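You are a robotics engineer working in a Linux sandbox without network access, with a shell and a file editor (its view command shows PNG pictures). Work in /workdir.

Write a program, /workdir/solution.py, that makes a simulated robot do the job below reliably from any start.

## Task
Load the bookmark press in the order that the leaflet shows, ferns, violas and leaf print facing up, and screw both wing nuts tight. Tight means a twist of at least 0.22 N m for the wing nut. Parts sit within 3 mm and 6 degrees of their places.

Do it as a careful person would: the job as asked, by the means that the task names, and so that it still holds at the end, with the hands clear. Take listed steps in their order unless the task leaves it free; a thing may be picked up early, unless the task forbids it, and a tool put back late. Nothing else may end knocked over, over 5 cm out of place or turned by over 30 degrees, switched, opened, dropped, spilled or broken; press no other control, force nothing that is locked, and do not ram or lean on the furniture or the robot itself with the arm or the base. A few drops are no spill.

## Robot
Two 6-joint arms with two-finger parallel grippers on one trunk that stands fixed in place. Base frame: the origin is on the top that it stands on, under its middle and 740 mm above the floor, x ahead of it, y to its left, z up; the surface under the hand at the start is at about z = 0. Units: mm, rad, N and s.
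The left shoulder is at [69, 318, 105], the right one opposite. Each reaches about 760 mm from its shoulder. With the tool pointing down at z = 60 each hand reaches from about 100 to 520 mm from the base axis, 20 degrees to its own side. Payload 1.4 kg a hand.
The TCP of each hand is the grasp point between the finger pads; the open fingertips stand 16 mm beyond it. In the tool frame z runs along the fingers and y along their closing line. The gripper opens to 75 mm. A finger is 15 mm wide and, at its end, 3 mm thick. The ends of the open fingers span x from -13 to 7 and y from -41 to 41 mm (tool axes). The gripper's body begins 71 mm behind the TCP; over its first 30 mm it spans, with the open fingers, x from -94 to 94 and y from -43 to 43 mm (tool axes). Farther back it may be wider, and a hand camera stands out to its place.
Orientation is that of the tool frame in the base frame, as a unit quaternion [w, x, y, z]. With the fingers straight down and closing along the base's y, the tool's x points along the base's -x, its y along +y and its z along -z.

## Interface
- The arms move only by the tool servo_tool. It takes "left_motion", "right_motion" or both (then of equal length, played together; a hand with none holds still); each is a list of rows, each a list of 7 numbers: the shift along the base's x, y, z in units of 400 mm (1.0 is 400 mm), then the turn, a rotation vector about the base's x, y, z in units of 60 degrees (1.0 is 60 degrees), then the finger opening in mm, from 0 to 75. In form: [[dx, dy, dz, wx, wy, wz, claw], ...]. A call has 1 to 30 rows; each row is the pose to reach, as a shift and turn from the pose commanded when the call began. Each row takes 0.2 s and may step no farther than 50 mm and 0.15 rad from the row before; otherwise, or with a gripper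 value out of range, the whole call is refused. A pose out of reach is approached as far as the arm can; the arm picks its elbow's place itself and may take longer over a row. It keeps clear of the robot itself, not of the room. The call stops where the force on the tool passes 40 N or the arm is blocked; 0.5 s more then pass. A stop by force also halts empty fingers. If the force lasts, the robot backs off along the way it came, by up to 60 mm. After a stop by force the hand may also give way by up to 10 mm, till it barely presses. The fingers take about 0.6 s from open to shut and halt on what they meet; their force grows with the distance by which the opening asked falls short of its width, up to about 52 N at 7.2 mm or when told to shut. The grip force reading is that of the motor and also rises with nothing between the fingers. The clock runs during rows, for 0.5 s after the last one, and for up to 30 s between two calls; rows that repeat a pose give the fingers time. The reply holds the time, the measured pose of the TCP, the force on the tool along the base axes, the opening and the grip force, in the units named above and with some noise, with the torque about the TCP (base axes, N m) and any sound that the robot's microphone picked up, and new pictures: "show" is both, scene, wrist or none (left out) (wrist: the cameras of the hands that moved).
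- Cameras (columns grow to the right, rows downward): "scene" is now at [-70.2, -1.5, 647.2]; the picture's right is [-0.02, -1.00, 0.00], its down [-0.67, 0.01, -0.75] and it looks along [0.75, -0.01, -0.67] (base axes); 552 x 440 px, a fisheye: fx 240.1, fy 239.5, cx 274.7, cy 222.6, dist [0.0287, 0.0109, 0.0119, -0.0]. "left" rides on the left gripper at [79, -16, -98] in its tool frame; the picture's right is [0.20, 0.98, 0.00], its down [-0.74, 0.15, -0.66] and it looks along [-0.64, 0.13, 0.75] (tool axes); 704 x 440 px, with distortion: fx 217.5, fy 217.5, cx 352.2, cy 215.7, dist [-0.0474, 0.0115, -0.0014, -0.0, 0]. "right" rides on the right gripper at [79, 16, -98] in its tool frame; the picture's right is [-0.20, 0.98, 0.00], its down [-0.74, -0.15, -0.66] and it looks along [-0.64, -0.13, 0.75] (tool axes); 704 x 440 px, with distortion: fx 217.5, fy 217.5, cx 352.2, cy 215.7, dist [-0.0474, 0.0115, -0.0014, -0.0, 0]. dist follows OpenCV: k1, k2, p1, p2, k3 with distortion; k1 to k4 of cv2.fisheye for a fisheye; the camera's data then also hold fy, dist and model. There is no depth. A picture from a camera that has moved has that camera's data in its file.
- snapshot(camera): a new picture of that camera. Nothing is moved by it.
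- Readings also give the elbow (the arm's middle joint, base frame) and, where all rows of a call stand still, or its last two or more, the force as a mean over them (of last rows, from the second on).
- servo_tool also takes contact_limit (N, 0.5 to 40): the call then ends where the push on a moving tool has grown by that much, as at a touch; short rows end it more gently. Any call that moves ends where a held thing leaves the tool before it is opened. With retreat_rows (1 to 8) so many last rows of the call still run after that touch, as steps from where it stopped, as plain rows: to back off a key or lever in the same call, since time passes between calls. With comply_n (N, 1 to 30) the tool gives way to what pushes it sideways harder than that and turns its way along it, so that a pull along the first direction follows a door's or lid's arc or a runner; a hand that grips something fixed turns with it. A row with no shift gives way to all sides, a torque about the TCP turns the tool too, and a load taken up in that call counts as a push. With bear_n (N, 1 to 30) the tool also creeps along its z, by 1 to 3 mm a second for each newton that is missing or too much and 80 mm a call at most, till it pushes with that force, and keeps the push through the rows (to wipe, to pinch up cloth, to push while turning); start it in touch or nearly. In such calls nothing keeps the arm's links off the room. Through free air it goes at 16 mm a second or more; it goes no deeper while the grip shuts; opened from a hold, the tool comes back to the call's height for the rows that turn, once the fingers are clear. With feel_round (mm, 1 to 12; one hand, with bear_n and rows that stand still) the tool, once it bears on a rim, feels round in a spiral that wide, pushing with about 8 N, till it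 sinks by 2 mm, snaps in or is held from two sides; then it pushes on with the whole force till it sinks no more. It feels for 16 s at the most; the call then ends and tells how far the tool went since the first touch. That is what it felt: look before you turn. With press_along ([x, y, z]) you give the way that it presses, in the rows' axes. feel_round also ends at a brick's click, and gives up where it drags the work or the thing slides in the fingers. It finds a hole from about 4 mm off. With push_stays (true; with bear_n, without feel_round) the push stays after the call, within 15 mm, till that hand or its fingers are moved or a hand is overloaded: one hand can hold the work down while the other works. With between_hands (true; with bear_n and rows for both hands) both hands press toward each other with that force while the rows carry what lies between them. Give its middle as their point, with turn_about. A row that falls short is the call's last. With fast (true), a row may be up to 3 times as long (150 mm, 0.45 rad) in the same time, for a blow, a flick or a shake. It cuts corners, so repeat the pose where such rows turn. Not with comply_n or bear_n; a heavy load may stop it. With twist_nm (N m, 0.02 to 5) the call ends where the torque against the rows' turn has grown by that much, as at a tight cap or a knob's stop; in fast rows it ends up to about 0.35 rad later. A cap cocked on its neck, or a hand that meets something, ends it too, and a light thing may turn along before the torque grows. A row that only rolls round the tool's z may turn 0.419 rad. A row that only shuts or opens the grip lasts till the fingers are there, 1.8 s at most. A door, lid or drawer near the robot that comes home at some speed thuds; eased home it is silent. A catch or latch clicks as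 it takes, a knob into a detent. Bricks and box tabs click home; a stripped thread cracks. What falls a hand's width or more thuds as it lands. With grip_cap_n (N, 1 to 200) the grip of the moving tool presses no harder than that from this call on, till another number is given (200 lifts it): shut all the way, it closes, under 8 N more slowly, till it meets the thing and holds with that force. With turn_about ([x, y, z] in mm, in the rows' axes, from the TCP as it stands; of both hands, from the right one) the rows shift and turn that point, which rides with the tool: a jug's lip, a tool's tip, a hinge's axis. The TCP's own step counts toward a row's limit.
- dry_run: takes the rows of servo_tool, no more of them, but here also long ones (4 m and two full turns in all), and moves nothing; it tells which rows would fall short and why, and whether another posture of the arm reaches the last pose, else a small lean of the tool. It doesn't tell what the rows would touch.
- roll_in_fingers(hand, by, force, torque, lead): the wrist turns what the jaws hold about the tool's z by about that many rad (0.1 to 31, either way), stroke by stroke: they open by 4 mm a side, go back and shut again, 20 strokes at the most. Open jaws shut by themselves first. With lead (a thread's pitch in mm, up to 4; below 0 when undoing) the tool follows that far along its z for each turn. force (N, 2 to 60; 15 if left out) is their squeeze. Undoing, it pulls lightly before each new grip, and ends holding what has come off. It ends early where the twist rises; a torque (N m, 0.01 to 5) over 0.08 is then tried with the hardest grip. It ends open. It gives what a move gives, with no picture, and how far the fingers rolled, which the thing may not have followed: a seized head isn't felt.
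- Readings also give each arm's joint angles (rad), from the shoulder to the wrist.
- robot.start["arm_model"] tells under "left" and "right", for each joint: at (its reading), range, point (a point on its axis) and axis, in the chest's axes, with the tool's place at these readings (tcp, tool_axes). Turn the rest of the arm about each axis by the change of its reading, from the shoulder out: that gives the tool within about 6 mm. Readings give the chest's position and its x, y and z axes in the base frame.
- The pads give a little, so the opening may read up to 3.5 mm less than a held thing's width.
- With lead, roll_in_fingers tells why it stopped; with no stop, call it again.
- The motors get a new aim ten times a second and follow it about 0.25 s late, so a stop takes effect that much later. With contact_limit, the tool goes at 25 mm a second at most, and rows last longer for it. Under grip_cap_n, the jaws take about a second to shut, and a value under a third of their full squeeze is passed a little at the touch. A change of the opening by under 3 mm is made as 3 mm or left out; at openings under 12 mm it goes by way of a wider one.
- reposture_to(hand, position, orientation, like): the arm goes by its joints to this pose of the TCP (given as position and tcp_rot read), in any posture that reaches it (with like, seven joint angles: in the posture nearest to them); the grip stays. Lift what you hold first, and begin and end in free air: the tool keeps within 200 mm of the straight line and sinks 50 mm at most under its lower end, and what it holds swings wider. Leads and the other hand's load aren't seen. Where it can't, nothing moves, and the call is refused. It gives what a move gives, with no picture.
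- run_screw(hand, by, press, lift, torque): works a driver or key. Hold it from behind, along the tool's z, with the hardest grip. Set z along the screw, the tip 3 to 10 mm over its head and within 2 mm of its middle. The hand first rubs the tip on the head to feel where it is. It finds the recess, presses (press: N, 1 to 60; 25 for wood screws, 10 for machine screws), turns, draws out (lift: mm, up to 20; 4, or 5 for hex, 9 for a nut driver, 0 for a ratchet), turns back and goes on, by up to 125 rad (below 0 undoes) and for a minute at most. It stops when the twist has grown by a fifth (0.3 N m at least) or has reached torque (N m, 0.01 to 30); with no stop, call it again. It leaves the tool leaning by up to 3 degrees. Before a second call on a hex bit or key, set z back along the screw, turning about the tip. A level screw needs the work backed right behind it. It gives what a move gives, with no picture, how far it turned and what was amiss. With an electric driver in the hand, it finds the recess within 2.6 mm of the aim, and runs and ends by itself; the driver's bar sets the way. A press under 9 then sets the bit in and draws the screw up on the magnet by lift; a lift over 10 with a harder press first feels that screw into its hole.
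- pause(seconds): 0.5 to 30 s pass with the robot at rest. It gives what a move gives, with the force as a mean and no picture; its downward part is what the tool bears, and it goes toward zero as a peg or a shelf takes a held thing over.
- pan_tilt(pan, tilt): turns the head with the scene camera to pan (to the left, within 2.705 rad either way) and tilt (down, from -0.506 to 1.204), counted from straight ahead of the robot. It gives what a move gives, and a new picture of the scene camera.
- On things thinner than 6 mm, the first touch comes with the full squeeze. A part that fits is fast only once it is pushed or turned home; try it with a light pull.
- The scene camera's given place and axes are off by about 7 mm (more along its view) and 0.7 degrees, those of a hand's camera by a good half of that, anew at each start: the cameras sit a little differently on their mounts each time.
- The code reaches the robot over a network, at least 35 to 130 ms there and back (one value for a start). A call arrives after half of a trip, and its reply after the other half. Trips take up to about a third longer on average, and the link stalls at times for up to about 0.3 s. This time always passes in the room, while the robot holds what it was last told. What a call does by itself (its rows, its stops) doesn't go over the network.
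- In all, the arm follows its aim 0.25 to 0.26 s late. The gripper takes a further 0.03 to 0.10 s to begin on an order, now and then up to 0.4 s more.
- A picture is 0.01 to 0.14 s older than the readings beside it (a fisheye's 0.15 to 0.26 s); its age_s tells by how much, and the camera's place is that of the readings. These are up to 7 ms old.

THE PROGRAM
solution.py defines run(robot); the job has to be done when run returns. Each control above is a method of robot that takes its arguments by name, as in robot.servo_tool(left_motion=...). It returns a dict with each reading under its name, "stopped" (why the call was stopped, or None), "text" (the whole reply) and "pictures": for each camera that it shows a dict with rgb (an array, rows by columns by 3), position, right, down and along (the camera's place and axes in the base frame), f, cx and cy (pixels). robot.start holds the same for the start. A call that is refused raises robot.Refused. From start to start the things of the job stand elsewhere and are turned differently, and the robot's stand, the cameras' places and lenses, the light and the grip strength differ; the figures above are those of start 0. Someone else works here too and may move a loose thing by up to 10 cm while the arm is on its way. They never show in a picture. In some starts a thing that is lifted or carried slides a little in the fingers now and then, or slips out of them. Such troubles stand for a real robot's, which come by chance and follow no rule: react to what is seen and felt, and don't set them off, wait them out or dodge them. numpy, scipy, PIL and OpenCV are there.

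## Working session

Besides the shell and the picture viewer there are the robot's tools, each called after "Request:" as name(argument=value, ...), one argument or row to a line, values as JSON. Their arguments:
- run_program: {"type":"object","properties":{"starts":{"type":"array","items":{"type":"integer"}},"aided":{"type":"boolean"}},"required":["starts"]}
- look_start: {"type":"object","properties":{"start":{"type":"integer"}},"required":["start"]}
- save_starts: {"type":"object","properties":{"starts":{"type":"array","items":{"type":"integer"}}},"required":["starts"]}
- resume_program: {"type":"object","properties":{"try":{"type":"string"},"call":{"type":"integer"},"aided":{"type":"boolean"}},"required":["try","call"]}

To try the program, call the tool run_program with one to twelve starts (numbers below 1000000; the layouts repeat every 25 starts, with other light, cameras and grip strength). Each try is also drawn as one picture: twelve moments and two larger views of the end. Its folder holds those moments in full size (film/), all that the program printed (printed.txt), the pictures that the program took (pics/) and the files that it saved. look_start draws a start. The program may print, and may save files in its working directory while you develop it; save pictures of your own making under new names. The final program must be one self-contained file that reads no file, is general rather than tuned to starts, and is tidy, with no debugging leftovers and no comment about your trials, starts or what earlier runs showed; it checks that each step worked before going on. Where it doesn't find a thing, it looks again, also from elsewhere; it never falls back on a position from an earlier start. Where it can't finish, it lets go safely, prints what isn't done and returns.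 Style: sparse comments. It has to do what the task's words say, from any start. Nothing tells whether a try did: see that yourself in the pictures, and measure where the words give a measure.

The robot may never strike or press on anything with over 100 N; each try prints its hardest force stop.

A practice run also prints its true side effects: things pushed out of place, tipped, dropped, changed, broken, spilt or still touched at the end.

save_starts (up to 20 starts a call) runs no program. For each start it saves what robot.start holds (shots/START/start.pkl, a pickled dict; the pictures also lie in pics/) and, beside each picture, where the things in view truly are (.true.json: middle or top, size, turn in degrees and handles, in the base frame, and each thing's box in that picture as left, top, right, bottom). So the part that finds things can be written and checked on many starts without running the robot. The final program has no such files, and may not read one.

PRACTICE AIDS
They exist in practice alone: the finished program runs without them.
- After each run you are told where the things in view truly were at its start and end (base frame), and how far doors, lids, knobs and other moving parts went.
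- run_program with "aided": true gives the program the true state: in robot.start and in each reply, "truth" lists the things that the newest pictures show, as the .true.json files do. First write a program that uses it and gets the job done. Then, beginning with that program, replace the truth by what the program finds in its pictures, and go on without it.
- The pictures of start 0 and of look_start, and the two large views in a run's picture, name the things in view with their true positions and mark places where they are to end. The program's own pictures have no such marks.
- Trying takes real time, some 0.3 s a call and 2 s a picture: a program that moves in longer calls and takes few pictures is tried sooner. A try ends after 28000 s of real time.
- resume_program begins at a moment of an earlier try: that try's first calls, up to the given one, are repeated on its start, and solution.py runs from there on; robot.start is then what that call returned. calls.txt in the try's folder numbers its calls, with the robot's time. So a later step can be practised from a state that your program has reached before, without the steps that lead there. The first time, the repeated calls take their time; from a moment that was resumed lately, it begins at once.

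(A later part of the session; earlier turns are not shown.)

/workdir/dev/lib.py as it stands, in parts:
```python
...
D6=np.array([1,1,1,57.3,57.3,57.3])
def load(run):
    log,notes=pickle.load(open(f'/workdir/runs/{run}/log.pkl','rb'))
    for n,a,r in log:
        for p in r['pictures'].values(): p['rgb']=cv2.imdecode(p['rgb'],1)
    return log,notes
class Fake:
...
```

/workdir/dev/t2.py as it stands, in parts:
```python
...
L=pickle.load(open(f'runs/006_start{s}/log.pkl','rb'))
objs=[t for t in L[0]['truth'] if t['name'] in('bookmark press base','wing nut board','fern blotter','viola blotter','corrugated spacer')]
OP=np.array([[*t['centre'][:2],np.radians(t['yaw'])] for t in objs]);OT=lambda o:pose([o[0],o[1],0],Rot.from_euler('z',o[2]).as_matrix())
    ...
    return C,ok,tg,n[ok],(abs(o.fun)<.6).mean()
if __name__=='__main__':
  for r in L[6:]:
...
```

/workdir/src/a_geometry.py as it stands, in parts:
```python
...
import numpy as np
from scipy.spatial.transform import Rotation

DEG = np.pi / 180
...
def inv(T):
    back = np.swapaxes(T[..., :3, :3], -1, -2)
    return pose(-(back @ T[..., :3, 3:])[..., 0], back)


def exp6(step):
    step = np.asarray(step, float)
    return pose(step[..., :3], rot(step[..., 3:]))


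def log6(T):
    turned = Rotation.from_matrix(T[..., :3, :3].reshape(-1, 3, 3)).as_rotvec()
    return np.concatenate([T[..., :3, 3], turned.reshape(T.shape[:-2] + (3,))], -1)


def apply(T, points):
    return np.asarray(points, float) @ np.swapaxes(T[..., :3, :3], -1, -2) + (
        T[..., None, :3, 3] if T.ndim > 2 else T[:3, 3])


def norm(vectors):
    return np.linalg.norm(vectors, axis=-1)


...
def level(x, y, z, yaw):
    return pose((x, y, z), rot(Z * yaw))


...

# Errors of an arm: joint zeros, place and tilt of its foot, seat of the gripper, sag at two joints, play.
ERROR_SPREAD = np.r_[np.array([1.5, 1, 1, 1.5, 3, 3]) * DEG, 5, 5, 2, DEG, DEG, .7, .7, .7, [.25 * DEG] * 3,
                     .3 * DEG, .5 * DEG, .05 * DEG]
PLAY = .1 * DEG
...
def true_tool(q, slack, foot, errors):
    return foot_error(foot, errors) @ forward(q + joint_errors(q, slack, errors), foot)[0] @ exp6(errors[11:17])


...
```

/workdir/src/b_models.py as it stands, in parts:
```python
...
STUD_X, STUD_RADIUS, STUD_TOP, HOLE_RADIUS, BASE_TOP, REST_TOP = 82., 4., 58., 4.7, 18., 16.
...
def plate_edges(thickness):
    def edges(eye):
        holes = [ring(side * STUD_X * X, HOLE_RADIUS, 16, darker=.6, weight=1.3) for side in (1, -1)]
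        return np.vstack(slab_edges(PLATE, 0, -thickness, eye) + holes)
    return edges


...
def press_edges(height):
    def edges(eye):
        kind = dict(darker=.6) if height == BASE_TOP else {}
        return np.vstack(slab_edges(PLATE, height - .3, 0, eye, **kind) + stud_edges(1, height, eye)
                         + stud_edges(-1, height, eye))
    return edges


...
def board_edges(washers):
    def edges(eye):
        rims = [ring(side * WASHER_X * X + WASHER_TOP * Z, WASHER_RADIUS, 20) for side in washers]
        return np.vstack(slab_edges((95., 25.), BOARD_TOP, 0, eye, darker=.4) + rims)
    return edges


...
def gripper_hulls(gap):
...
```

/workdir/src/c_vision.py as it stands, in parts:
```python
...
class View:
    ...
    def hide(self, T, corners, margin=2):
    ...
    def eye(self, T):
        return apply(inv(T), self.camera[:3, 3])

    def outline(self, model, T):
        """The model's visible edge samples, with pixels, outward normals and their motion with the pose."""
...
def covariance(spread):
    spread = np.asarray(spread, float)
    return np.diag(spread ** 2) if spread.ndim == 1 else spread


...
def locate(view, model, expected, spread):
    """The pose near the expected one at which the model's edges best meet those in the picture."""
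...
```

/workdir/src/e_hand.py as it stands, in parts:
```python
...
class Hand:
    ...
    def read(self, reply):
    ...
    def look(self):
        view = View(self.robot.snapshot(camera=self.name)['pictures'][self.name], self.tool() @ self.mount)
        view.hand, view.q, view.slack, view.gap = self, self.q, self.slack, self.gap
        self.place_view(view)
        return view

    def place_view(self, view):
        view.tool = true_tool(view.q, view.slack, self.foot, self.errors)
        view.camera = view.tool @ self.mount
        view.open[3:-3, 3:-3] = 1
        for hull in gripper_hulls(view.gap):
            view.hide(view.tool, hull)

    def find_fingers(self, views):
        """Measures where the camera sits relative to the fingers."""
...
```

```bash
cd /workdir; cat src/c_vision.py src/e_hand.py; cat dev/lib.py dev/build.py dev/tail_log.py dev/e3.py
```

```text
# ---------------------------------------------------------------- pictures

def sample(image, where):
    flat = where.reshape(-1, 2).astype(np.float32)
    padded = np.pad(flat, ((0, -len(flat) % 512), (0, 0))).reshape(-1, 512, 2)
    if not len(flat):
        return np.zeros(where.shape[:-1] + image.shape[2:], image.dtype)
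    values = cv2.remap(image, padded, None, cv2.INTER_LINEAR, borderMode=cv2.BORDER_REPLICATE)
    return values.reshape((-1,) + image.shape[2:])[:len(flat)].reshape(where.shape[:-1] + image.shape[2:])


def blur(image, sigma):
    return cv2.GaussianBlur(image, (0, 0), sigma)


def edge_field(rgb, sigma=1., floor=.03):
    """Per pixel: the doubled-angle direction of the colour edge and the brightness gradient, both saturating."""
    logs = blur(np.log(rgb + 25), sigma)
    grey = logs.mean(2, keepdims=True)
    mixed = grey + 2 * (logs - grey)
    gx, gy = (cv2.Sobel(mixed, cv2.CV_32F, *d) / 8 for d in ((1, 0), (0, 1)))
    power = (gx * gx + gy * gy).sum(2)
    scale = 1 / (power + max(floor ** 2, 6 * np.median(power)))
    return np.dstack([(gx * gx - gy * gy).sum(2) * scale, 2 * (gx * gy).sum(2) * scale,
                      gx.mean(2) * np.sqrt(3 * scale), gy.mean(2) * np.sqrt(3 * scale)]).astype(np.float32)


def agreement(field, normals, darker):
    nx, ny = normals[..., 0], normals[..., 1]
    along = field[..., 0] * (nx * nx - ny * ny) + field[..., 1] * 2 * nx * ny
    return along + darker * np.minimum(field[..., 2] * nx + field[..., 3] * ny, 0) * 1.5


class View:
    """One picture, the pose of its camera and the part of it that is not hidden."""

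    def __init__(self, picture, camera=None):
        self.lens = picture
        self.raw = picture['rgb'].astype(np.float32)
        self.rgb = blur(self.raw, .6)
        u, _, v = np.linalg.svd(np.c_[picture['right'], picture['down'], picture['along']])
        self.camera = pose(picture['position'], u @ v) if camera is None else camera
        self.open = np.pad(np.ones(np.subtract(self.raw.shape[:2], 6), np.float32), 3)
        self.fields = {}

    def pixels(self, local):
        lens, k = self.lens, self.lens['dist']
        if lens['model'] == 'fisheye':
            across = norm(local[..., :2]) + 1e-9
            a = np.minimum(np.arctan2(across, local[..., 2]), 1.6)
            scale = a * (1 + k[0] * a ** 2 + k[1] * a ** 4 + k[2] * a ** 6 + k[3] * a ** 8) / across
            x, y = local[..., 0] * scale, local[..., 1] * scale
        else:
            u, v = (local[..., i] / np.maximum(local[..., 2], 1) for i in (0, 1))
            r2 = np.minimum(u * u + v * v, 6)
            scale = 1 + k[0] * r2 + k[1] * r2 ** 2 + k[4] * r2 ** 3
            x = u * scale + 2 * k[2] * u * v + k[3] * (r2 + 2 * u * u)
            y = v * scale + k[2] * (r2 + 2 * v * v) + 2 * k[3] * u * v
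        return np.clip(np.stack([lens['cx'] + lens['f'] * x, lens['cy'] + lens['fy'] * y], -1), -5000, 5000)

    def project(self, T, points):
        return self.pixels(apply(inv(self.camera) @ T, points))

    def hide(self, T, corners, margin=2):
        local = apply(inv(self.camera) @ T, corners)
        local = (local[:, None] + np.linspace(0, 1, 7)[:, None, None, None] * (local - local[:, None])).reshape(-1, 3)
        local = local[local[:, 2] > 5]
        if len(local) > 2:
            hull = cv2.convexHull(self.pixels(local).round().astype(np.int32))
            cv2.fillConvexPoly(self.open, hull, 0)
            cv2.polylines(self.open, [hull], True, 0, 2 * margin + 1)

    def field(self, sigma):
        if sigma not in self.fields:
            self.fields[sigma] = blur(self.field(0), sigma) if sigma else edge_field(self.raw)
        return self.fields[sigma]

    def eye(self, T):
        return apply(inv(T), self.camera[:3, 3])

    def outline(self, model, T):
        """The model's visible edge samples, with pixels, outward normals and their motion with the pose."""
        rows = model(self.eye(T))
        where = self.project(T, rows[:, :3])
        shown = sample(self.open, where) > .99
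        share = rows[shown, 10].sum() / rows[:, 10].sum()
        rows, where = rows[shown], where[shown]
        slope = np.stack([self.project(T, rows[:, :3] + .01 * axis) - where for axis in (X, Y, Z)], -1) / .01
        along = unit((slope @ rows[:, 3:6, None])[..., 0])
        normals = along[:, ::-1] * [1, -1]
        normals *= np.where((normals * (slope @ rows[:, 6:9, None])[..., 0]).sum(1) < 0, -1, 1)[:, None]
        motion = np.concatenate([slope, np.cross(rows[:, None, :3], slope)], -1)
        return rows, where, normals, motion, share

    def nearest_edges(self, where, normals, darker, reach):
        steps = np.arange(-reach - 1, reach + 1.01, .5)
        line = where[:, None] + steps[:, None] * normals[:, None]
        aside = (normals[:, ::-1] * [1, -1])[:, None]
        profile = sum(sample(self.rgb, line + k * aside) for k in (-.8, 0, .8)) / 3
        change = profile[:, 2:] - profile[:, :-2]
        grey = change.mean(2, keepdims=True)
        size = norm(grey + 1.5 * (change - grey))
        size *= np.where(grey[..., 0] < 0, 1 - darker[:, None], 1)
        contrast = (size / (profile[:, 1:-1].mean(2) + 30))[:, 1:-1]
        peak = (size[:, 1:-1] >= size[:, 2:]) & (size[:, 1:-1] > size[:, :-2])
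        merit = peak * contrast / (contrast + .12) * np.exp(-.5 * (steps[2:-2] / (.6 * reach)) ** 2)
        i, k = np.arange(len(where)), merit.argmax(1)
        a, b, c = size[i, k], size[i, k + 1], size[i, k + 2]
        offsets = steps[k + 2] + np.clip(.25 * (a - c) / np.minimum(a - 2 * b + c, -1e-6), -.25, .25)
        return offsets, peak[i, k] * contrast[i, k] ** 2 / (contrast[i, k] ** 2 + .05 ** 2)


class Fit:
    def __init__(self, pose, information, score, share):
        self.pose, self.information, self.score, self.share = pose, information, score, share


def covariance(spread):
    spread = np.asarray(spread, float)
    return np.diag(spread ** 2) if spread.ndim == 1 else spread


def refine(view, model, T, expected, spread, reaches=(3, 2, 2, 1.5, 1.5)):
    stiffness = np.linalg.inv(covariance(spread))
    for reach in reaches:
        rows, where, normals, motion, share = view.outline(model, T)
        if len(rows) < 8:
            return Fit(T, np.zeros((6, 6)), 0., 0.)
        offsets, strength = view.nearest_edges(where, normals, rows[:, 9], reach)
        slope = (normals[:, None] @ motion)[:, 0]
        astray, step = log6(inv(expected) @ T), np.zeros(6)
        for _ in range(4):
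            weights = rows[:, 10] * strength / (1 + ((offsets - slope @ step) / (reach / 3)) ** 2) / .8 ** 2
            information = slope.T @ (weights[:, None] * slope)
            step = np.linalg.solve(information + stiffness, slope.T @ (weights * offsets) - stiffness @ astray)
        T = T @ exp6(step)
    hits = np.clip(agreement(sample(view.field(0), where), normals, rows[:, 9]), 0, 1) ** .5
    hits *= strength * np.exp(-.5 * ((offsets - slope @ step) / .8) ** 2)
    return Fit(T, information, np.average(hits, weights=rows[:, 10]), share)


def rough_poses(view, model, T, spread, count=1500, modes=5):
    """Poses within the spread whose outlines lie best on the picture's edges."""
    rows, where, normals, motion, _ = view.outline(model, T)
    if len(rows) < 8:
        return [T]
    random = np.random.default_rng(0)
    root = np.linalg.cholesky(covariance(spread))
    keep = slice(None, None, max(1, len(rows) // 70))
    rows, where, normals, motion = rows[keep], where[keep], normals[keep], motion[keep] @ root
    across = (normals[:, None] @ motion)[:, 0]
    metric = across.T @ across / len(across)
    sizes, ways = np.linalg.eigh(metric)
    tries = np.r_[np.zeros((1, 6)), 1.2 * random.normal(size=(count, 6))]
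    for sigma in (3, 2, 1.3, .8):
        if sigma > .8 and sizes.sum() < (sigma / 2) ** 2:
            continue
        moved = where + np.einsum('nij,kj->kni', motion, tries)
        merit = agreement(sample(view.field(sigma), moved), normals, rows[:, 9]) * sample(view.open, moved)
        merit = np.average(merit, 1, rows[:, 10]) - .004 * (tries ** 2).sum(1)
        best, order = [], tries[np.argsort(-merit)[:300]]
        while len(order) and len(best) < 2 * modes:
            best.append(order[0])
            order = order[(((order - order[0]) @ metric) * (order - order[0])).sum(1) > (.8 * sigma) ** 2]
        jitter = random.normal(size=(count // 2, 6)) * np.minimum(.4 * sigma / np.sqrt(abs(sizes) + 1e-9), .5)
        tries = np.r_[best, np.resize(best, jitter.shape) + jitter @ ways.T]
    return [T @ exp6(root @ step) for step in best[:modes]]


def locate(view, model, expected, spread):
    """The pose near the expected one at which the model's edges best meet those in the picture."""
    stiffness = np.linalg.inv(covariance(spread))

    def merit(fit):
        astray = log6(inv(expected) @ fit.pose)
        return fit.score * min(1., fit.share / .3) - .003 * astray @ stiffness @ astray

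    fits = [refine(view, model, T, expected, spread, (4, 3, 2)) for T in rough_poses(view, model, expected, spread)]
    return refine(view, model, max(fits, key=merit).pose, expected, spread, (2, 1.5, 1.5))


# ---------------------------------------------------------------- hands

def gripper_balls(gap):
    """Balls (x, y, z, radius) that cover the gripper and its camera."""
    balls = [(x, y, z, 16) for x in (-78, -44, -8) for y in (-34, 0, 34) for z in (-87,)]
    balls += [(-44, 0, z, 38) for z in (-115, -150)] + [(86, y, -106, 22) for y in (-18, 18)] + [(40, 0, -118, 18)]
    for z, back, thick in ((TIP - 1, -6, 2), (10, -9, 3), (4, -14, 4), (-4, -20, 5.5), (-13, -27, 7.3),
                           (-25, -36, 12), (-40, -48, 19), (-60, -66, 24)):
        r = thick / 2
        for x, side in itertools.product(np.linspace(6.7 - r, back + r, 3), (1, -1)):
            balls.append((x, side * (gap / 2 + r), z, r))
    return np.array(balls, float)


class Hand:
    def __init__(self, robot, name):
        start, model = robot.start, robot.start['arm_model'][name]
        self.robot, self.name = robot, name
        self.foot = np.r_[model['point'][0][:2], 0] + start['chest position']
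        self.mirrored = model['axis'][0][2] < 0
        self.errors = np.zeros(len(ERROR_SPREAD))
        self.q, self.slack, self.load = None, 0., None
        self.read(start)
        self.aim, self.opening = self.q.copy(), 75.
        self.mount = inv(forward(self.q, self.foot)[0]) @ View(start['pictures'][name]).camera

    def read(self, reply):
        q = np.array(reply[self.name + '_joint angles'])[[0, 1, 3, 4, 5, 6]]
        if self.mirrored:
            q = q * [-1, 1, 1, 1, -1, -1] + [0, 0, 0, 0, np.pi, 0]
        q = inverse(pose(reply[self.name + '_position'], forward(q, self.foot)[0][:3, :3]), self.foot)
        if self.q is not None:
            self.slack = np.clip(self.slack - (q[0] - self.q[0]) / PLAY, -1, 1)
        self.q, self.reply = q, reply
        self.gap = reply[self.name + '_finger_gap']
        self.force = np.array(reply.get(self.name + '_mean force', reply[self.name + '_ft_force']))
        self.torque = np.array(reply[self.name + '_wrist_torque'])

    def tool(self):
        return true_tool(self.q, self.slack, self.foot, self.errors)

    def aimed(self):
        return true_tool(self.aim, 0, self.foot, self.errors)

    def joints(self, T):
        return joints_for(T, self.foot, self.errors)

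    def reaches(self, T, room=.03):
        return joint_room(self.joints(T)) > room

    def balls(self, q, gap, load=None):
        """Centres and radii of balls that cover the arm, the gripper and what it holds."""
        local = gripper_balls(gap) if load is None else np.vstack([gripper_balls(gap), load])
        links = forward(q, self.foot)[1]
        limbs = [links[..., i, :] + t * (links[..., i + 1, :] - links[..., i, :])
                 for i in (0, 1) for t in (.25, .5, .75, 1)] + [links[..., 3, :]]
        centres = apply(true_tool(q, 0, self.foot, self.errors), local[:, :3])
        return np.concatenate([centres, np.stack(limbs, -2)], -2), np.r_[local[:, 3], [42.] * 8, 55.]

    def run(self, path, opening=None, rest=1, **options):
        """Plays joint targets as rows; returns whether they all ran."""
        self.opening = self.opening if opening is None else float(np.clip(opening, 0, 75))
        path = list(path) + [path[-1]] * rest
        while path:
            begin, poses = forward(self.aim, self.foot)[0], forward(np.array(path[:30]), self.foot)[0]
            turns = log6(pose(axes=poses[:, :3, :3] @ begin[:3, :3].T))[:, 3:]
            count = max(1, int(np.argmax(np.r_[norm(turns) > 3, True])))
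            rows = np.c_[(poses[:, :3, 3] - begin[:3, 3]) / 400, turns / (60 * DEG), [self.opening] * len(poses)]
            try:
                reply = self.robot.servo_tool(**{self.name + '_motion': rows[:count].tolist()}, **options)
            except self.robot.Refused as refusal:
                raise Trouble(f'a move was refused: {refusal}')
            self.read(reply)
            if reply['stopped'] or 'out of reach' in reply['text']:
                self.aim = self.q.copy()
                return False
            self.aim, path = path[count - 1], path[count:]
        return True

    def paced(self, path, step, swing=.13):
        """Resamples a dense joint path into rows that slow down toward the end."""
        poses = forward(path, self.foot)[0]
        moves = log6(inv(poses[:-1]) @ poses[1:])
        done = np.r_[0, np.cumsum(np.maximum(norm(moves[:, :3]) / step, norm(moves[:, 3:]) / swing) + 1e-9)]
        count = int(done[-1] * 1.05) + 2
        shares = np.minimum(np.arange(count, 0, -1) / 2.5, 1)
        marks = np.cumsum(shares) / shares.sum() * done[-1]
        return np.stack([np.interp(marks, done, column) for column in path.T], 1)

    def straight(self, *targets):
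        stops = [self.aimed(), *targets]
        lines = [between(a, b, np.linspace(0, 1, 12)) for a, b in zip(stops, stops[1:])]
        return self.joints(np.concatenate(lines))

    def glide(self, *targets, step=20., **options):
        path = self.straight(*targets)
        if joint_room(path).min() < min(-.005, joint_room(self.aim) - .005):
            raise Trouble('a pose is out of reach')
        return self.run(self.paced(path, step), **options)

    def settle(self, target, tolerance=.7, tries=5):
        """Works the sticking joints toward the target; returns the distance left."""
        wanted = self.joints(target)
        for _ in range(tries):
            miss = log6(inv(target) @ self.tool())
            if max(norm(miss[:3]), 80 * norm(miss[3:])) < tolerance:
                break
            short = wanted - self.q - np.r_[self.slack * PLAY, np.zeros(5)]
            short *= abs(short) > .001
            against = np.minimum(np.sign(short) * (self.aim - self.q), 0)
            self.run([self.aim + .8 * short - .6 * np.sign(short) * against], rest=0)
        return norm(self.tool()[:3, 3] - target[:3, 3])

    def grip(self, opening, **options):
        return self.run([self.aim], opening, **options)

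    def look(self):
        view = View(self.robot.snapshot(camera=self.name)['pictures'][self.name], self.tool() @ self.mount)
        view.hand, view.q, view.slack, view.gap = self, self.q, self.slack, self.gap
        self.place_view(view)
        return view

    def place_view(self, view):
        view.tool = true_tool(view.q, view.slack, self.foot, self.errors)
        view.camera = view.tool @ self.mount
        view.open[3:-3, 3:-3] = 1
        for hull in gripper_hulls(view.gap):
            view.hide(view.tool, hull)

    def find_fingers(self, views):
        """Measures where the camera sits relative to the fingers."""
        spread, found = [4, 4, 4, .15 * DEG, .15 * DEG, .15 * DEG], []
        for view in views:
            view.open[3:-3, 3:-3] = 1
            fit = locate(view, finger_edges(view.gap), view.tool, spread)
            found.append((fit.score, inv(fit.pose) @ view.camera))
        good = [T[:3, 3] for score, T in found if score > .8 * max(f[0] for f in found)]
        self.mount = pose(np.median(good, 0), self.mount[:3, :3])
        for view in views:
            self.place_view(view)


import glob,pickle,sys,time,json
exec(compile(''.join(open(f).read() for f in sorted(glob.glob('/workdir/src/*.py'))),'/workdir/dev/all.py','exec'))
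open('/workdir/dev/all.py','w').write(''.join(open(f).read() for f in sorted(glob.glob('/workdir/src/*.py'))))
np.set_printoptions(precision=2,suppress=True,linewidth=170)
D6=np.array([1,1,1,57.3,57.3,57.3])
def load(run):
    log,notes=pickle.load(open(f'/workdir/runs/{run}/log.pkl','rb'))
    for n,a,r in log:
        for p in r['pictures'].values(): p['rgb']=cv2.imdecode(p['rgb'],1)
    return log,notes
class Fake:
    def __init__(s,log): s.start=log[0][2]
import sys,glob
parts=sorted(glob.glob('/workdir/src/*.py'))+sys.argv[1:]
if len(sys.argv)>1: parts.append('/workdir/dev/tail_log.py')
open('/workdir/solution.py','w').write(''.join(open(f).read() for f in parts).rstrip()+'\n')


# ---- dev only
import pickle, time, traceback
np.set_printoptions(precision=2, suppress=True, linewidth=170)
class Recorder:
    def __init__(s, robot):
        s._r = robot; s.start = robot.start; s.Refused = robot.Refused; s.log = []; s.n = 0; s.truth = robot.start.get('truth'); s.keep('start', {}, robot.start)
    def keep(s, name, args, r):
        if r.get('truth'): s.truth = r['truth']
        r = dict(r); r['pictures'] = {c: dict(p, rgb=cv2.imencode('.png', p['rgb'])[1]) for c, p in r.get('pictures', {}).items()}
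        s.log.append((name, args, r))
    def __getattr__(s, name):
        def call(**args):
            r = getattr(s._r, name)(**args); s.keep(name, args, r); return r
        return call
_run = run
def run(robot):
    global REC
    rec = REC = Recorder(robot); t = time.process_time()
    try: _run(rec)
    finally:
        pickle.dump((rec.log, globals().get('NOTES')), open('log.pkl', 'wb')); print('cpu', round(time.process_time() - t))
def run(robot):
    rng=np.random.default_rng(1);truth=robot.start['truth']
    mid=np.mean([t['centre'] for t in truth if 'leaflet' not in t['name'] and 'yard' not in t['name']],0)
    hands=[Hand(robot,n) for n in('left','right')]
    lf=[t for t in truth if t['name']=='leaflet'][0];LF=level(*lf['centre'][:2],0,lf['yaw']*DEG)
    def safe(h,q):
        c,r=h.balls(q,75);l=apply(inv(LF),c.reshape(-1,3)).reshape(c.shape)
        inl=(abs(l[...,0])<230+r)&(l[...,1]+r+25>-96+.45*l[...,2])&(l[...,2]<290+r)
        o=hands[1-hands.index(h)];oc,orr=o.balls(o.q,75)
        return not inl.any() and (c[...,2]-r).min()>68 and (norm(c[...,None,:]-oc[::3])-r[:,None]-orr[::3]).min()>15 and (norm(c[...,:2])-r).min()>60 and (norm(c[...,:-9,:2]-h.foot[:2])-r[:-9]).min()>60
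    def go(h,q):
        path=np.linspace(h.aim,q,30)
        return safe(h,path[4:]) and h.run(h.paced(path,35))
    for h in hands: print(go(h,h.joints(pose(h.foot*[1,1,0]+[190,0,150])@downward())))
    robot.pan_tilt(pan=float(np.arctan2(mid[1],mid[0]+90)),tilt=1.1)
    for h in hands:
        things=[t for t in truth if t['size'][0] in(200,190) and norm(np.array(t['centre'][:2])-h.foot[:2])<520]
        n=0;home=h.aim
        for k in range(3000):
            if not things or n>=16: break
            c=np.array(things[rng.integers(len(things))]['centre'])*[1,1,0]
            T=pose(c+[*rng.uniform(-60,60,2),rng.uniform(90,140)])@downward(rng.uniform(-3.14,3.14),*rng.uniform(-.4,.4,2))
            if not h.reaches(T,.06) or not go(h,h.joints(T)): continue
            n+=1
            if n%4==0:
                e=[norm(h.tool()[:3,3]-T[:3,3])]+[h.settle(T,.1,1) for _ in range(6)];print(np.array(e))
            h.look()
        go(h,home)
    robot.pan_tilt(pan=float(np.arctan2(mid[1],mid[0]+90)),tilt=1.2)
```

View /workdir/maps.png

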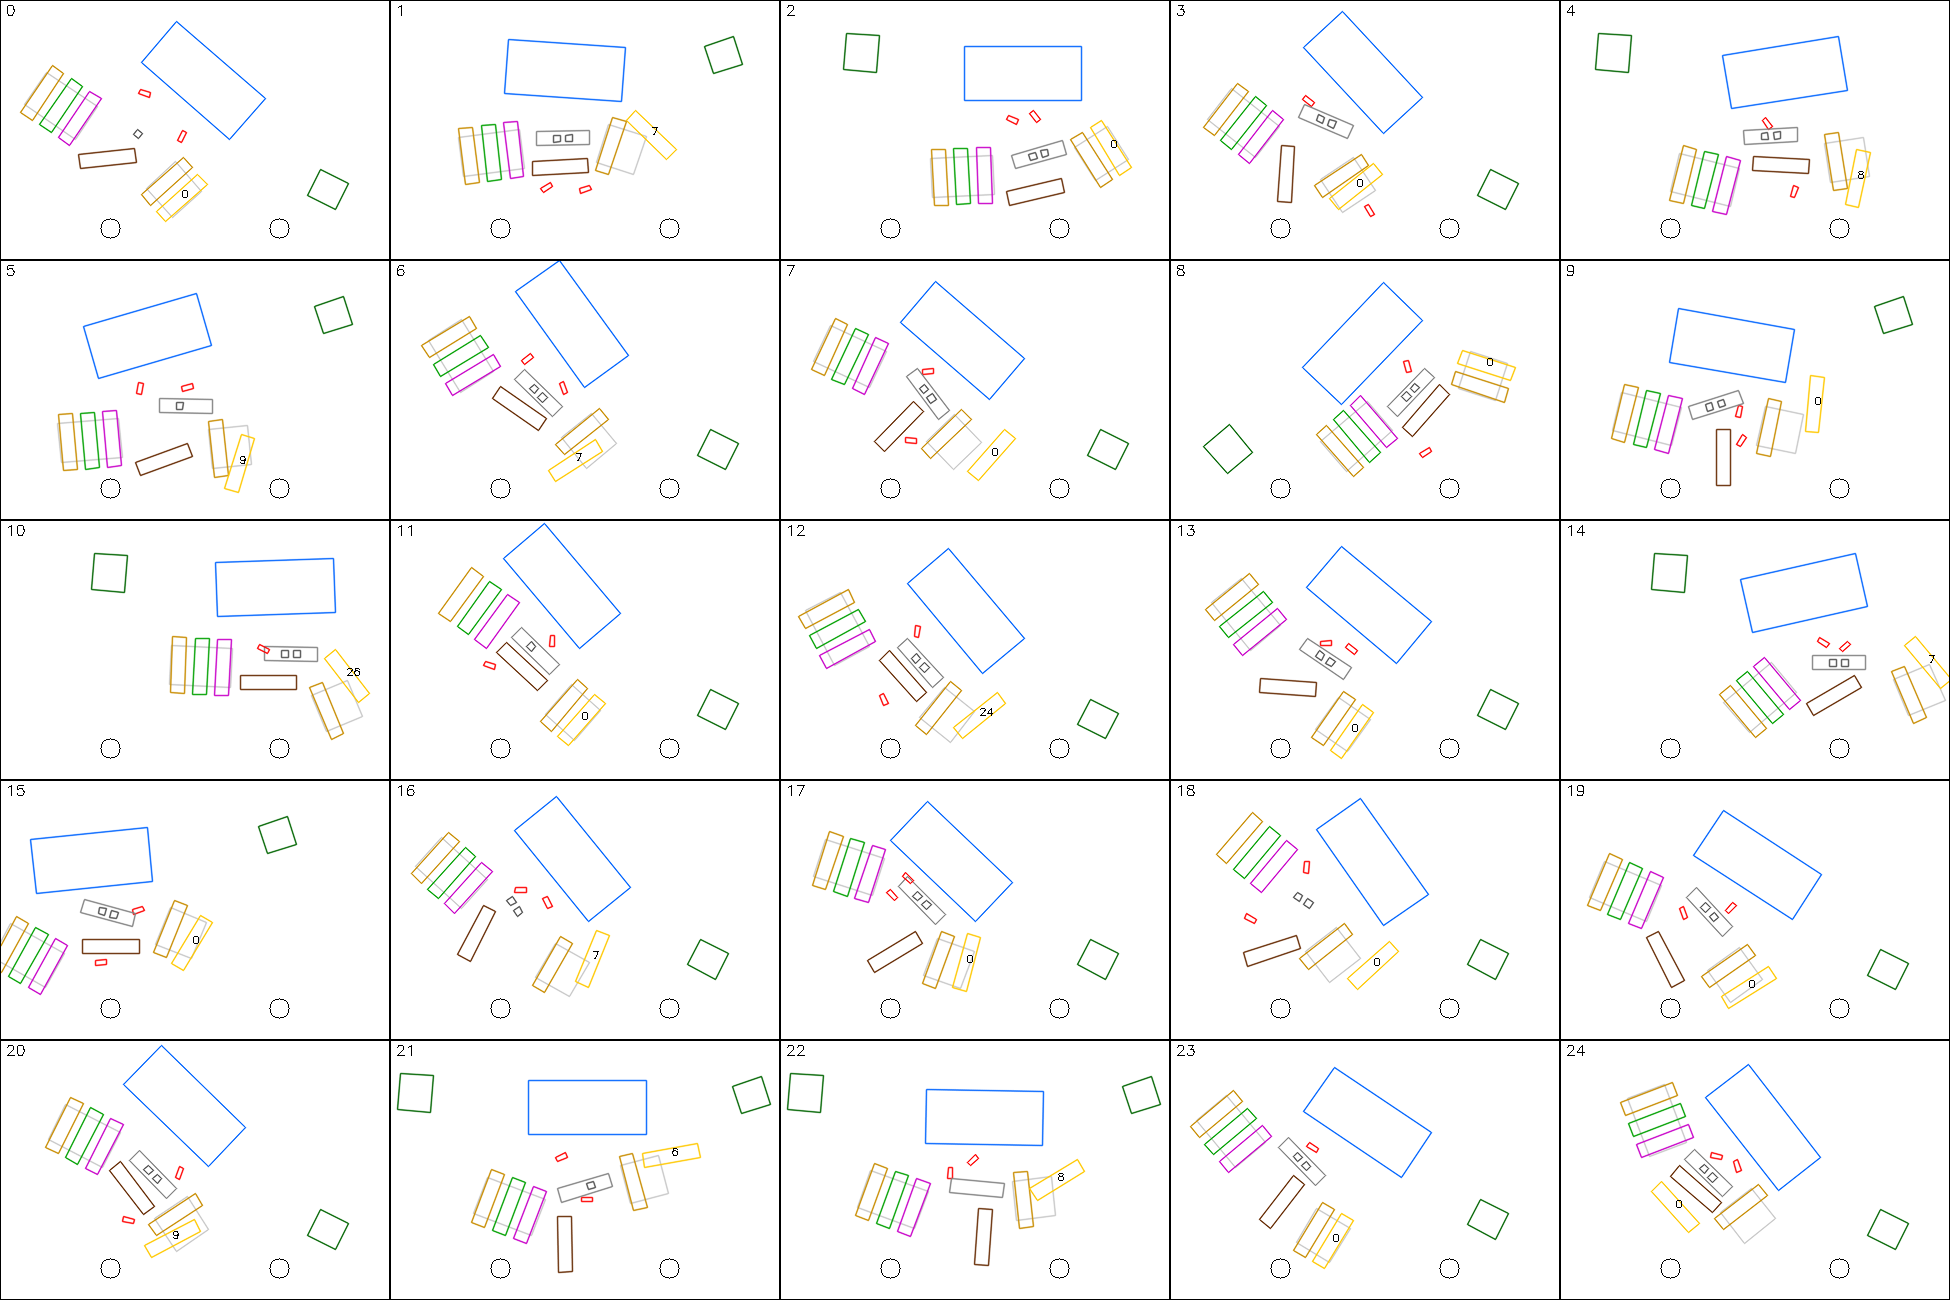

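View /workdir/start0/pics/000_scene.png

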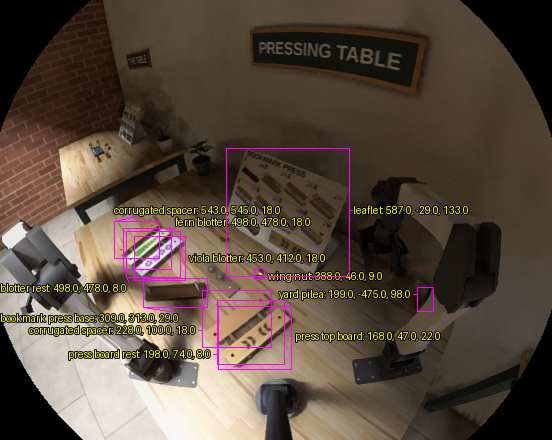

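```bash
cd /workdir; python3 -c "
import json
for t in json.load(open('shots/4/pics/000_scene.true.json')): print(t)
" 2>&1 | cut -c1-260; ls shots/4/pics; cat dev/mont.py; cat dev/t7.py | head -60
```

```text
time_s
things
000_left.json
000_left.png
000_left.true.json
000_right.json
000_right.png
000_right.true.json
000_scene.json
000_scene.png
000_scene.true.json
import sys,cv2,numpy as np,glob
# mont.py out cols scale files...  (file may end in :x0,y0,x1,y1)
out,cols,sc=sys.argv[1],int(sys.argv[2]),float(sys.argv[3]);ims=[]
for f in sys.argv[4:]:
    crop=None
    if ':' in f: f,c=f.split(':');crop=list(map(int,c.split(',')))
    im=cv2.imread(f)
    if crop: im=im[crop[1]:crop[3],crop[0]:crop[2]]
    im=cv2.resize(im,None,fx=sc,fy=sc,interpolation=cv2.INTER_CUBIC if sc>1 else cv2.INTER_AREA)
    cv2.putText(im,f.split('/')[-1][:-4],(3,14),0,.45,(0,255,255),1);ims.append(im)
H=max(i.shape[0] for i in ims);W=max(i.shape[1] for i in ims)
ims=[np.pad(i,((0,H-i.shape[0]),(0,W-i.shape[1]),(0,0))) for i in ims]
while len(ims)%cols: ims.append(ims[0]*0)
cv2.imwrite(out,np.vstack([np.hstack(ims[i:i+cols]) for i in range(0,len(ims),cols)]))
import sys,glob;exec(''.join(open(f).read() for f in sorted(glob.glob('src/[abc]_*.py'))))
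import pickle,time
np.set_printoptions(precision=2,suppress=True,linewidth=170)
q=np.array([.3,.4,1.5,1.1,1.3,.7]);ft=np.array([60,300,105.]);print(inverse(forward(q,ft)[0],ft));e=ERROR_SPREAD*.7;print(joints_for(true_tool(q,0,ft,e),ft,e))
fr=pickle.load(open('dev/fb76.pkl','rb'));print(log6(inv(forward(np.array([-1,1,1,1,-1,-1])*np.array(fr[0]['r']['left_joint angles'])[[0,1,3,4,5,6]]+[0,0,0,0,np.pi,0],ft)[0])@pose(fr[0]['r']['left_position'],Rotation.from_quat(fr[0]['r']['left_tcp_rot'],scalar_first=True).as_matrix())))
objs=[(press_edges(18.),level(277,88,0,-87*DEG)),(plate_edges(4),level(340,255,20,7*DEG)),(plate_edges(4),level(353,-92,20,-18*DEG)),(board_edges((1,-1)),level(381,79,0,-89*DEG))]
t=time.time();n=0;rng=np.random.default_rng(0);out=[]
for f in fr[:36]:
    r=f['r'];v=View(r['pictures']['left'],f['C']);tool=f['C']@inv(exp6([78.3,-16.5,-95,-0.5997,-0.4876,1.3041]))
    for h in gripper_hulls(75): v.hide(tool,h)
    for k,(m,T) in enumerate(objs):
        if v.outline(m,T)[4]<.5: continue
        sp=np.array([10,10,4,2*DEG,2*DEG,3*DEG]);a=locate(v,m,T@exp6(sp*rng.normal(size=6)),sp);n+=1
        b=refine(v,m,T,T,sp);e=log6(inv(b.pose)@a.pose)*[1,1,1,57,57,57];out.append((k,abs(e[:3]).max()>2,a.score,b.score))
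        if abs(e[:3]).max()>2: print(k,e,round(a.score,2),round(b.score,2),round(b.share,2))
out=np.array(out);print((time.time()-t)/n,n,[out[out[:,0]==k].mean(0) for k in range(4)])
cv2.imwrite('a.png',(v.raw[...,::-1]*(.5+.5*v.open[...,None])).astype(np.uint8))
```

```bash
cd /workdir; python3 - <<'E'
import re
s=open('src/a_geometry.py').read()
s=s.replace('''# Errors of an arm: joint zeros, place and tilt of its foot, seat of the gripper, sag at two joints, play.
ERROR_SPREAD = np.r_[np.array([1.5, 1, 1, 1.5, 3, 3]) * DEG, 5, 5, 2, DEG, DEG, .7, .7, .7, [.25 * DEG] * 3,
                     .3 * DEG, .5 * DEG, .05 * DEG]''','''# Errors of an arm: joint zeros, place and tilt of its foot, seat of the gripper, sag at two joints, play, camera seat.
ERROR_SPREAD = np.r_[np.array([1.5, 1, 1, 1.5, 3, 3]) * DEG, 5, 5, 2, DEG, DEG, .7, .7, .7, [.25 * DEG] * 3,
                     .3 * DEG, .5 * DEG, .05 * DEG, .5, .5, .8, [.25 * DEG] * 3]''')
s=s.replace('''def apply(T, points):''','''def adjoint(T):
    """Carries a small step from the frame T into the frame that T is given in."""
    axes = T[:3, :3]
    return np.block([[axes, np.cross(T[:3, 3], axes.T).T], [0 * axes, axes]])


def apply(T, points):''')
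open('src/a_geometry.py','w').write(s)
s=open('src/e_hand.py').read()
s=s.replace('''        view.camera = view.tool @ self.mount
        view.open[3:-3, 3:-3] = 1
        for hull in gripper_hulls(view.gap):
            view.hide(view.tool, hull)
''','''        view.camera = view.tool @ self.mount @ exp6(self.errors[20:])

    def mask_view(self, view):
        view.open[3:-3, 3:-3] = 1
        for hull in gripper_hulls(view.gap):
            view.hide(view.tool, hull)

    def camera_slopes(self, views):
        """How each view's camera moves with the arm's errors."""
        q, slack = np.array([view.q for view in views]), np.array([view.slack for view in views])
        cameras = [true_tool(q, slack, self.foot, errors) @ self.mount @ exp6(errors[20:])
                   for errors in self.errors + np.vstack([0 * ERROR_SPREAD, np.diag(ERROR_SPREAD) / 100])]
        return np.moveaxis(log6(inv(cameras[0]) @ np.array(cameras[1:])), 0, -1) / (ERROR_SPREAD / 100)
''')
s=s.replace('''        self.place_view(view)
        return view
''','''        self.place_view(view)
        self.mask_view(view)
        return view
''')
s=s.replace('''        for view in views:
            self.place_view(view)
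''','''        for view in views:
            self.place_view(view)
            self.mask_view(view)
''')
open('src/e_hand.py','w').write(s)
E
cat > src/f_survey.py <<'E'
# ---------------------------------------------------------------- the map and the arms' errors

VIEW_NOISE = np.diag(np.r_[[.35] * 3, [.1 * DEG] * 3] ** 2)
SHAPE_NOISE = np.diag(np.r_[.15, .15, .4, .5 * DEG, .15 * DEG, .08 * DEG] ** 2)


class Thing:
    def __init__(self, kind, model, T, spread):
        self.kind, self.model, self.pose = kind, model, T
        self.prior, self.stiffness = T, np.linalg.inv(covariance(spread))
        self.present = True


class Survey:
    """Estimates the arms' errors and the things' poses together from all wrist pictures."""

    def __init__(self, hands):
        self.hands, self.things, self.views = hands, [], []
        self.solve()

    def columns(self, item):
        size = len(ERROR_SPREAD)
        if isinstance(item, Hand):
            return np.arange(size) + size * self.hands.index(item)
        return np.arange(6) + size * len(self.hands) + 6 * self.things.index(item)

    def add(self, thing):
        self.things.append(thing)
        self.covariance = block_diag(self.covariance, np.linalg.inv(thing.stiffness))
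        return thing

    def doubt(self, view, thing):
        """Covariance of the thing's pose as it should appear in the view."""
        carry = adjoint(inv(thing.pose) @ view.camera)
        slope = np.c_[-carry @ view.hand.camera_slopes([view])[0], np.eye(6)]
        used = np.r_[self.columns(view.hand), self.columns(thing)]
        return slope @ self.covariance[np.ix_(used, used)] @ slope.T + carry @ VIEW_NOISE @ carry.T + SHAPE_NOISE

    def sight(self, view, thing, widen=2.):
        view.sightings.pop(thing, None)
        if view.outline(thing.model, thing.pose)[4] < .3 or norm(view.eye(thing.pose)) > 450:
            return None
        fit = locate(view, thing.model, thing.pose, self.doubt(view, thing) * widen ** 2)
        if fit.score > .45 and fit.share > .3:
            sizes, ways = np.linalg.eigh(np.linalg.solve(np.eye(6) + fit.information @ SHAPE_NOISE, fit.information))
            view.sightings[thing] = (inv(view.camera) @ fit.pose, (ways * np.sqrt(abs(sizes))).T)
        return fit

    def take(self, view):
        view.sightings, view.things = {}, [thing for thing in self.things if thing.present]
        self.views.append(view)
        view.fits = {thing: self.sight(view, thing) for thing in view.things}
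        self.solve()
        return view

    def review(self, views):
        for view in views:
            view.fits = {thing: self.sight(view, thing) for thing in view.things}
        self.solve()

    def solve(self, scales=(30, 10, 4, 4)):
        for scale in scales:
            normal = block_diag(*[np.diag(ERROR_SPREAD ** -2.)] * len(self.hands), *[t.stiffness for t in self.things])
            pull = -normal @ np.concatenate([hand.errors for hand in self.hands]
                                            + [log6(inv(t.prior) @ t.pose) for t in self.things])
            for hand in self.hands:
                views = [view for view in self.views if view.hand is hand and view.sightings]
                for view, slope in zip(views, hand.camera_slopes(views) if views else ()):
                    used = np.concatenate([self.columns(item) for item in (hand, *view.sightings)])
                    rows, misses, trust = self.equations(view, slope, scale)
                    normal[np.ix_(used, used)] += rows.T @ trust @ rows
                    pull[used] -= rows.T @ trust @ misses
            self.covariance = np.linalg.inv(normal)
            step = self.covariance @ pull
            for hand in self.hands:
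                hand.errors = hand.errors + step[self.columns(hand)]
            for thing in self.things:
                thing.pose = thing.pose @ exp6(step[self.columns(thing)])
            for view in self.views:
                view.hand.place_view(view)

    @staticmethod
    def equations(view, slope, scale):
        roots, carries, misses, view.astray = [], [], [], {}
        for thing, (local, root) in view.sightings.items():
            carry, miss = root @ adjoint(inv(local)), root @ log6(inv(view.camera @ local) @ thing.pose)
            view.astray[thing] = np.sqrt(miss @ np.linalg.solve(np.eye(6) + carry @ VIEW_NOISE @ carry.T, miss))
            weight = 1 / np.hypot(1, view.astray[thing] / scale)
            roots.append(weight * root), carries.append(weight * carry), misses.append(weight * miss)
        carries = np.vstack(carries)
        trust = np.linalg.inv(np.eye(len(carries)) + carries @ VIEW_NOISE @ carries.T)
        return np.c_[-carries @ slope, block_diag(*roots)], np.concatenate(misses), trust


E
sed -i 's/^from scipy.spatial.transform import Rotation/from scipy.linalg import block_diag\nfrom scipy.spatial.transform import Rotation/' src/a_geometry.py
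cat > dev/t8.py <<'E'
from lib import *
def things_from_truth(truth,rng,noise=1.):
    out=[]
    for t in truth:
        n=t['name'];c=np.array(t['centre'],float);yaw=t['yaw']*DEG
        flat=np.array([10,10,.3,.2*DEG,.2*DEG,3*DEG])
        if 'base' in n: k,m,z='base',press_edges(BASE_TOP),0
        elif 'rest' in n: continue
        elif 'blotter' in n or 'spacer' in n: k,m,z=n.split()[0].replace('corrugated','spacer'),plate_edges(4),20
        elif t['size'][0]==190: k,m,z='board',board_edges((1,-1)),0
        else: continue
        T=level(c[0],c[1],z,yaw);th=Thing(k,m,T@exp6(np.r_[rng.normal(size=2)*6,0,0,0,rng.normal()*2*DEG]*noise),flat);th.true=T;out.append(th)
    return out
def replay(run):
    log,_=load(run);rob=Fake(log);hands=[Hand(rob,n) for n in('left','right')];views=[]
    for name,a,r in log[1:]:
        if name=='snapshot':
            h=hands[a['camera']=='right'];rob.snapshot=lambda camera:r;views.append(h.look())
        else:
            for h in hands: h.read(r)
    truth={}
    for name,a,r in log:
        for t in r.get('truth',[]): truth[(t['name'],round(t['centre'][0]/20),round(t['centre'][1]/20))]=t
    return log,hands,views,list(truth.values())
if __name__=='__main__':
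  for run in sys.argv[1:]:
    log,hands,views,truth=replay(run);rng=np.random.default_rng(0);t0=time.time()
    S=Survey(hands)
    for t in things_from_truth(truth,rng): S.add(t)
    for h in hands:
        vs=[v for v in views if v.hand is h];m0=h.mount.copy();h.find_fingers(vs[:5]);print('mount',h.mount[:3,3])
        for i,v in enumerate(vs):
            S.take(v)
            if i in(3,7): S.review(vs[:i+1])
    S.review(views)
    print(run,time.time()-t0)
    for h in hands: print(h.name,h.errors*np.where(ERROR_SPREAD<.2,57.3,1))
    for t in S.things:
        a=[v.astray[t] for v in views if t in v.sightings];sc=[v.fits[t].score for v in views if v.fits[t]]
        print(t.kind,log6(inv(t.true)@t.pose)*D6,len(a),len(sc),np.percentile(a,[50,90]) if a else '',np.percentile(sc,[10,50]) if sc else '')
E
cd dev; python3 t8.py 007_start4 007_start5 & python3 t8.py 007_start9 007_start2 >b.txt; wait; cat b.txt
```

```text
mount [  77.27  -16.13 -100.48]
mount [  80.42   17.8  -101.53]
007_start4 17.238245010375977
left [ 0.55 -0.03  1.07  1.83 -0.18  1.44  2.66 -0.8  -2.97  0.22 -0.97 -0.5   0.1  -1.2   0.18  0.44  0.    0.35  0.88  0.   -0.    0.6  -0.76  0.14 -0.07 -0.06]
right [ 0.28  0.3  -0.26  1.56 -0.56 -0.27  1.67  0.36 -2.63 -0.2  -0.36 -0.21  0.04 -0.76  0.01  0.05 -0.01  0.18  0.84 -0.01  0.04  0.33 -0.58 -0.14  0.01 -0.02]
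base [-2.19 -4.9  -0.27 -0.1  -0.06  1.  ] 20 20 [1.69 3.1 ] [0.59 0.62]
fern [-8.51  0.23  0.09  0.07  0.03  0.43] 16 16 [1.17 1.92] [0.73 0.83]
spacer [-2.99  2.52  0.25 -0.12  0.08  0.16] 16 16 [1.23 1.83] [0.69 0.78]
viola [-7.12 -0.07  0.1   0.1   0.04  0.41] 16 16 [1.28 1.68] [0.7  0.82]
spacer [-8.67 -0.13  0.09  0.    0.07  0.45] 13 13 [0.96 1.74] [0.67 0.76]
board [-3.52 -4.98 -0.15  0.21 -0.06  0.23] 19 20 [1.37 1.92] [0.56 0.64]
mount [ 81.14 -14.86 -97.54]
mount [ 79.28  14.3  -95.23]
007_start5 15.061944484710693
left [-0.38  0.5   0.5   2.   -0.66  3.34  5.14 -0.29 -1.06 -0.26 -0.58 -0.28  0.09 -0.87 -0.1   0.23  0.01  0.32  0.89  0.03  0.02  0.4  -0.61 -0.02  0.11  0.1 ]
right [ 0.9  -0.15  0.04  2.16  2.84  5.42  3.09 -1.07 -2.87 -0.42 -0.36 -0.24  0.08 -0.67 -0.08  0.07  0.03  0.25  0.86  0.01  0.06  0.31 -0.48 -0.08  0.06  0.07]
base [ 3.11  5.22 -0.18  0.11  0.04  0.06] 20 20 [1.79 2.81] [0.6  0.73]
fern [-5.03  2.34  0.12 -0.01 -0.07 -0.42] 10 10 [1.12 1.58] [0.79 0.89]
spacer [-5.58  1.38  0.2  -0.1   0.05 -0.3 ] 22 22 [0.85 1.42] [0.76 0.83]
viola [-5.68  1.56  0.09  0.   -0.06 -0.41] 13 13 [1.28 1.59] [0.85 0.89]
spacer [-5.38  2.18 -0.05  0.03  0.03 -0.54] 8 8 [1.33 1.66] [0.67 0.75]
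board [-0.59 -5.44 -0.12 -0.01 -0.   -0.34] 22 22 [1.14 1.86] [0.65 0.71]
mount [  83.87  -16.22 -101.15]
mount [ 75.9   14.31 -93.07]
007_start9 13.78476881980896
left [ 0.81  0.61 -0.1  -1.29  2.26 -0.75 -5.24  2.34 -1.75  0.08 -0.97 -0.15  0.   -0.8  -0.05  0.03 -0.01  0.2   0.71  0.02 -0.02  0.32 -0.66 -0.17  0.04  0.03]
right [ 0.29  0.31  0.51 -1.08  0.32  1.88  0.13 -1.75 -1.03 -0.11 -0.94 -0.    0.12 -0.59  0.15 -0.37  0.    0.29  0.39  0.01  0.06  0.19 -0.6  -0.49 -0.02 -0.04]
base [-0.95  0.49 -0.12  0.12 -0.13  0.05] 12 12 [1.85 2.6 ] [0.58 0.67]
fern [ 0.8   0.38  0.12  0.01 -0.03  0.01] 13 13 [0.95 1.43] [0.78 0.87]
spacer [ 1.87  0.24  0.15 -0.04 -0.02  0.48] 19 19 [0.92 1.37] [0.64 0.74]
viola [ 0.45  0.73  0.13 -0.01  0.01  0.  ] 12 12 [1.  1.3] [0.78 0.89]
spacer [ 0.34 -0.08 -0.01 -0.01 -0.01  0.  ] 10 10 [0.83 1.36] [0.64 0.69]
board [-0.29  1.12 -0.21 -0.1   0.02 -0.01] 15 15 [1.47 1.7 ] [0.56 0.67]
mount [ 75.37 -19.07 -97.2 ]
mount [  79.89   18.76 -102.66]
007_start2 17.984055519104004
left [ 1.42  0.41 -0.09  3.84  1.32  3.35  6.68 -0.62 -3.82  0.96 -0.72 -0.32  0.03 -0.76 -0.1   0.31  0.02  0.02  0.97  0.01 -0.02  0.38 -0.48  0.09  0.1   0.12]
right [ 0.74  0.03 -0.11 -0.94 -0.95  3.5  -2.83 -3.77 -1.66 -0.07 -0.23 -0.05  0.07 -0.98  0.    0.09  0.02  0.24  0.68  0.01  0.04  0.34 -0.93 -0.1  -0.   -0.  ]
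base [ 1.27 -0.18  0.03 -0.09 -0.07  1.11] 21 21 [2.1  2.67] [0.48 0.62]
fern [-5.98  3.73  0.11  0.07  0.04  0.75] 21 21 [1.76 7.05] [0.63 0.81]
spacer [ 5.67  1.2   0.05 -0.15  0.08  1.12] 11 11 [1.01 1.56] [0.71 0.81]
viola [-3.6   2.91  0.2   0.02  0.09  0.77] 25 25 [1.45 2.32] [0.76 0.83]
spacer [-7.15  3.54 -0.01 -0.01  0.07  0.73] 17 18 [1.26 2.72] [0.49 0.63]
board [-4.35  1.58 -0.23  0.03 -0.04  1.03] 18 20 [1.29 2.23] [0.46 0.64]
```

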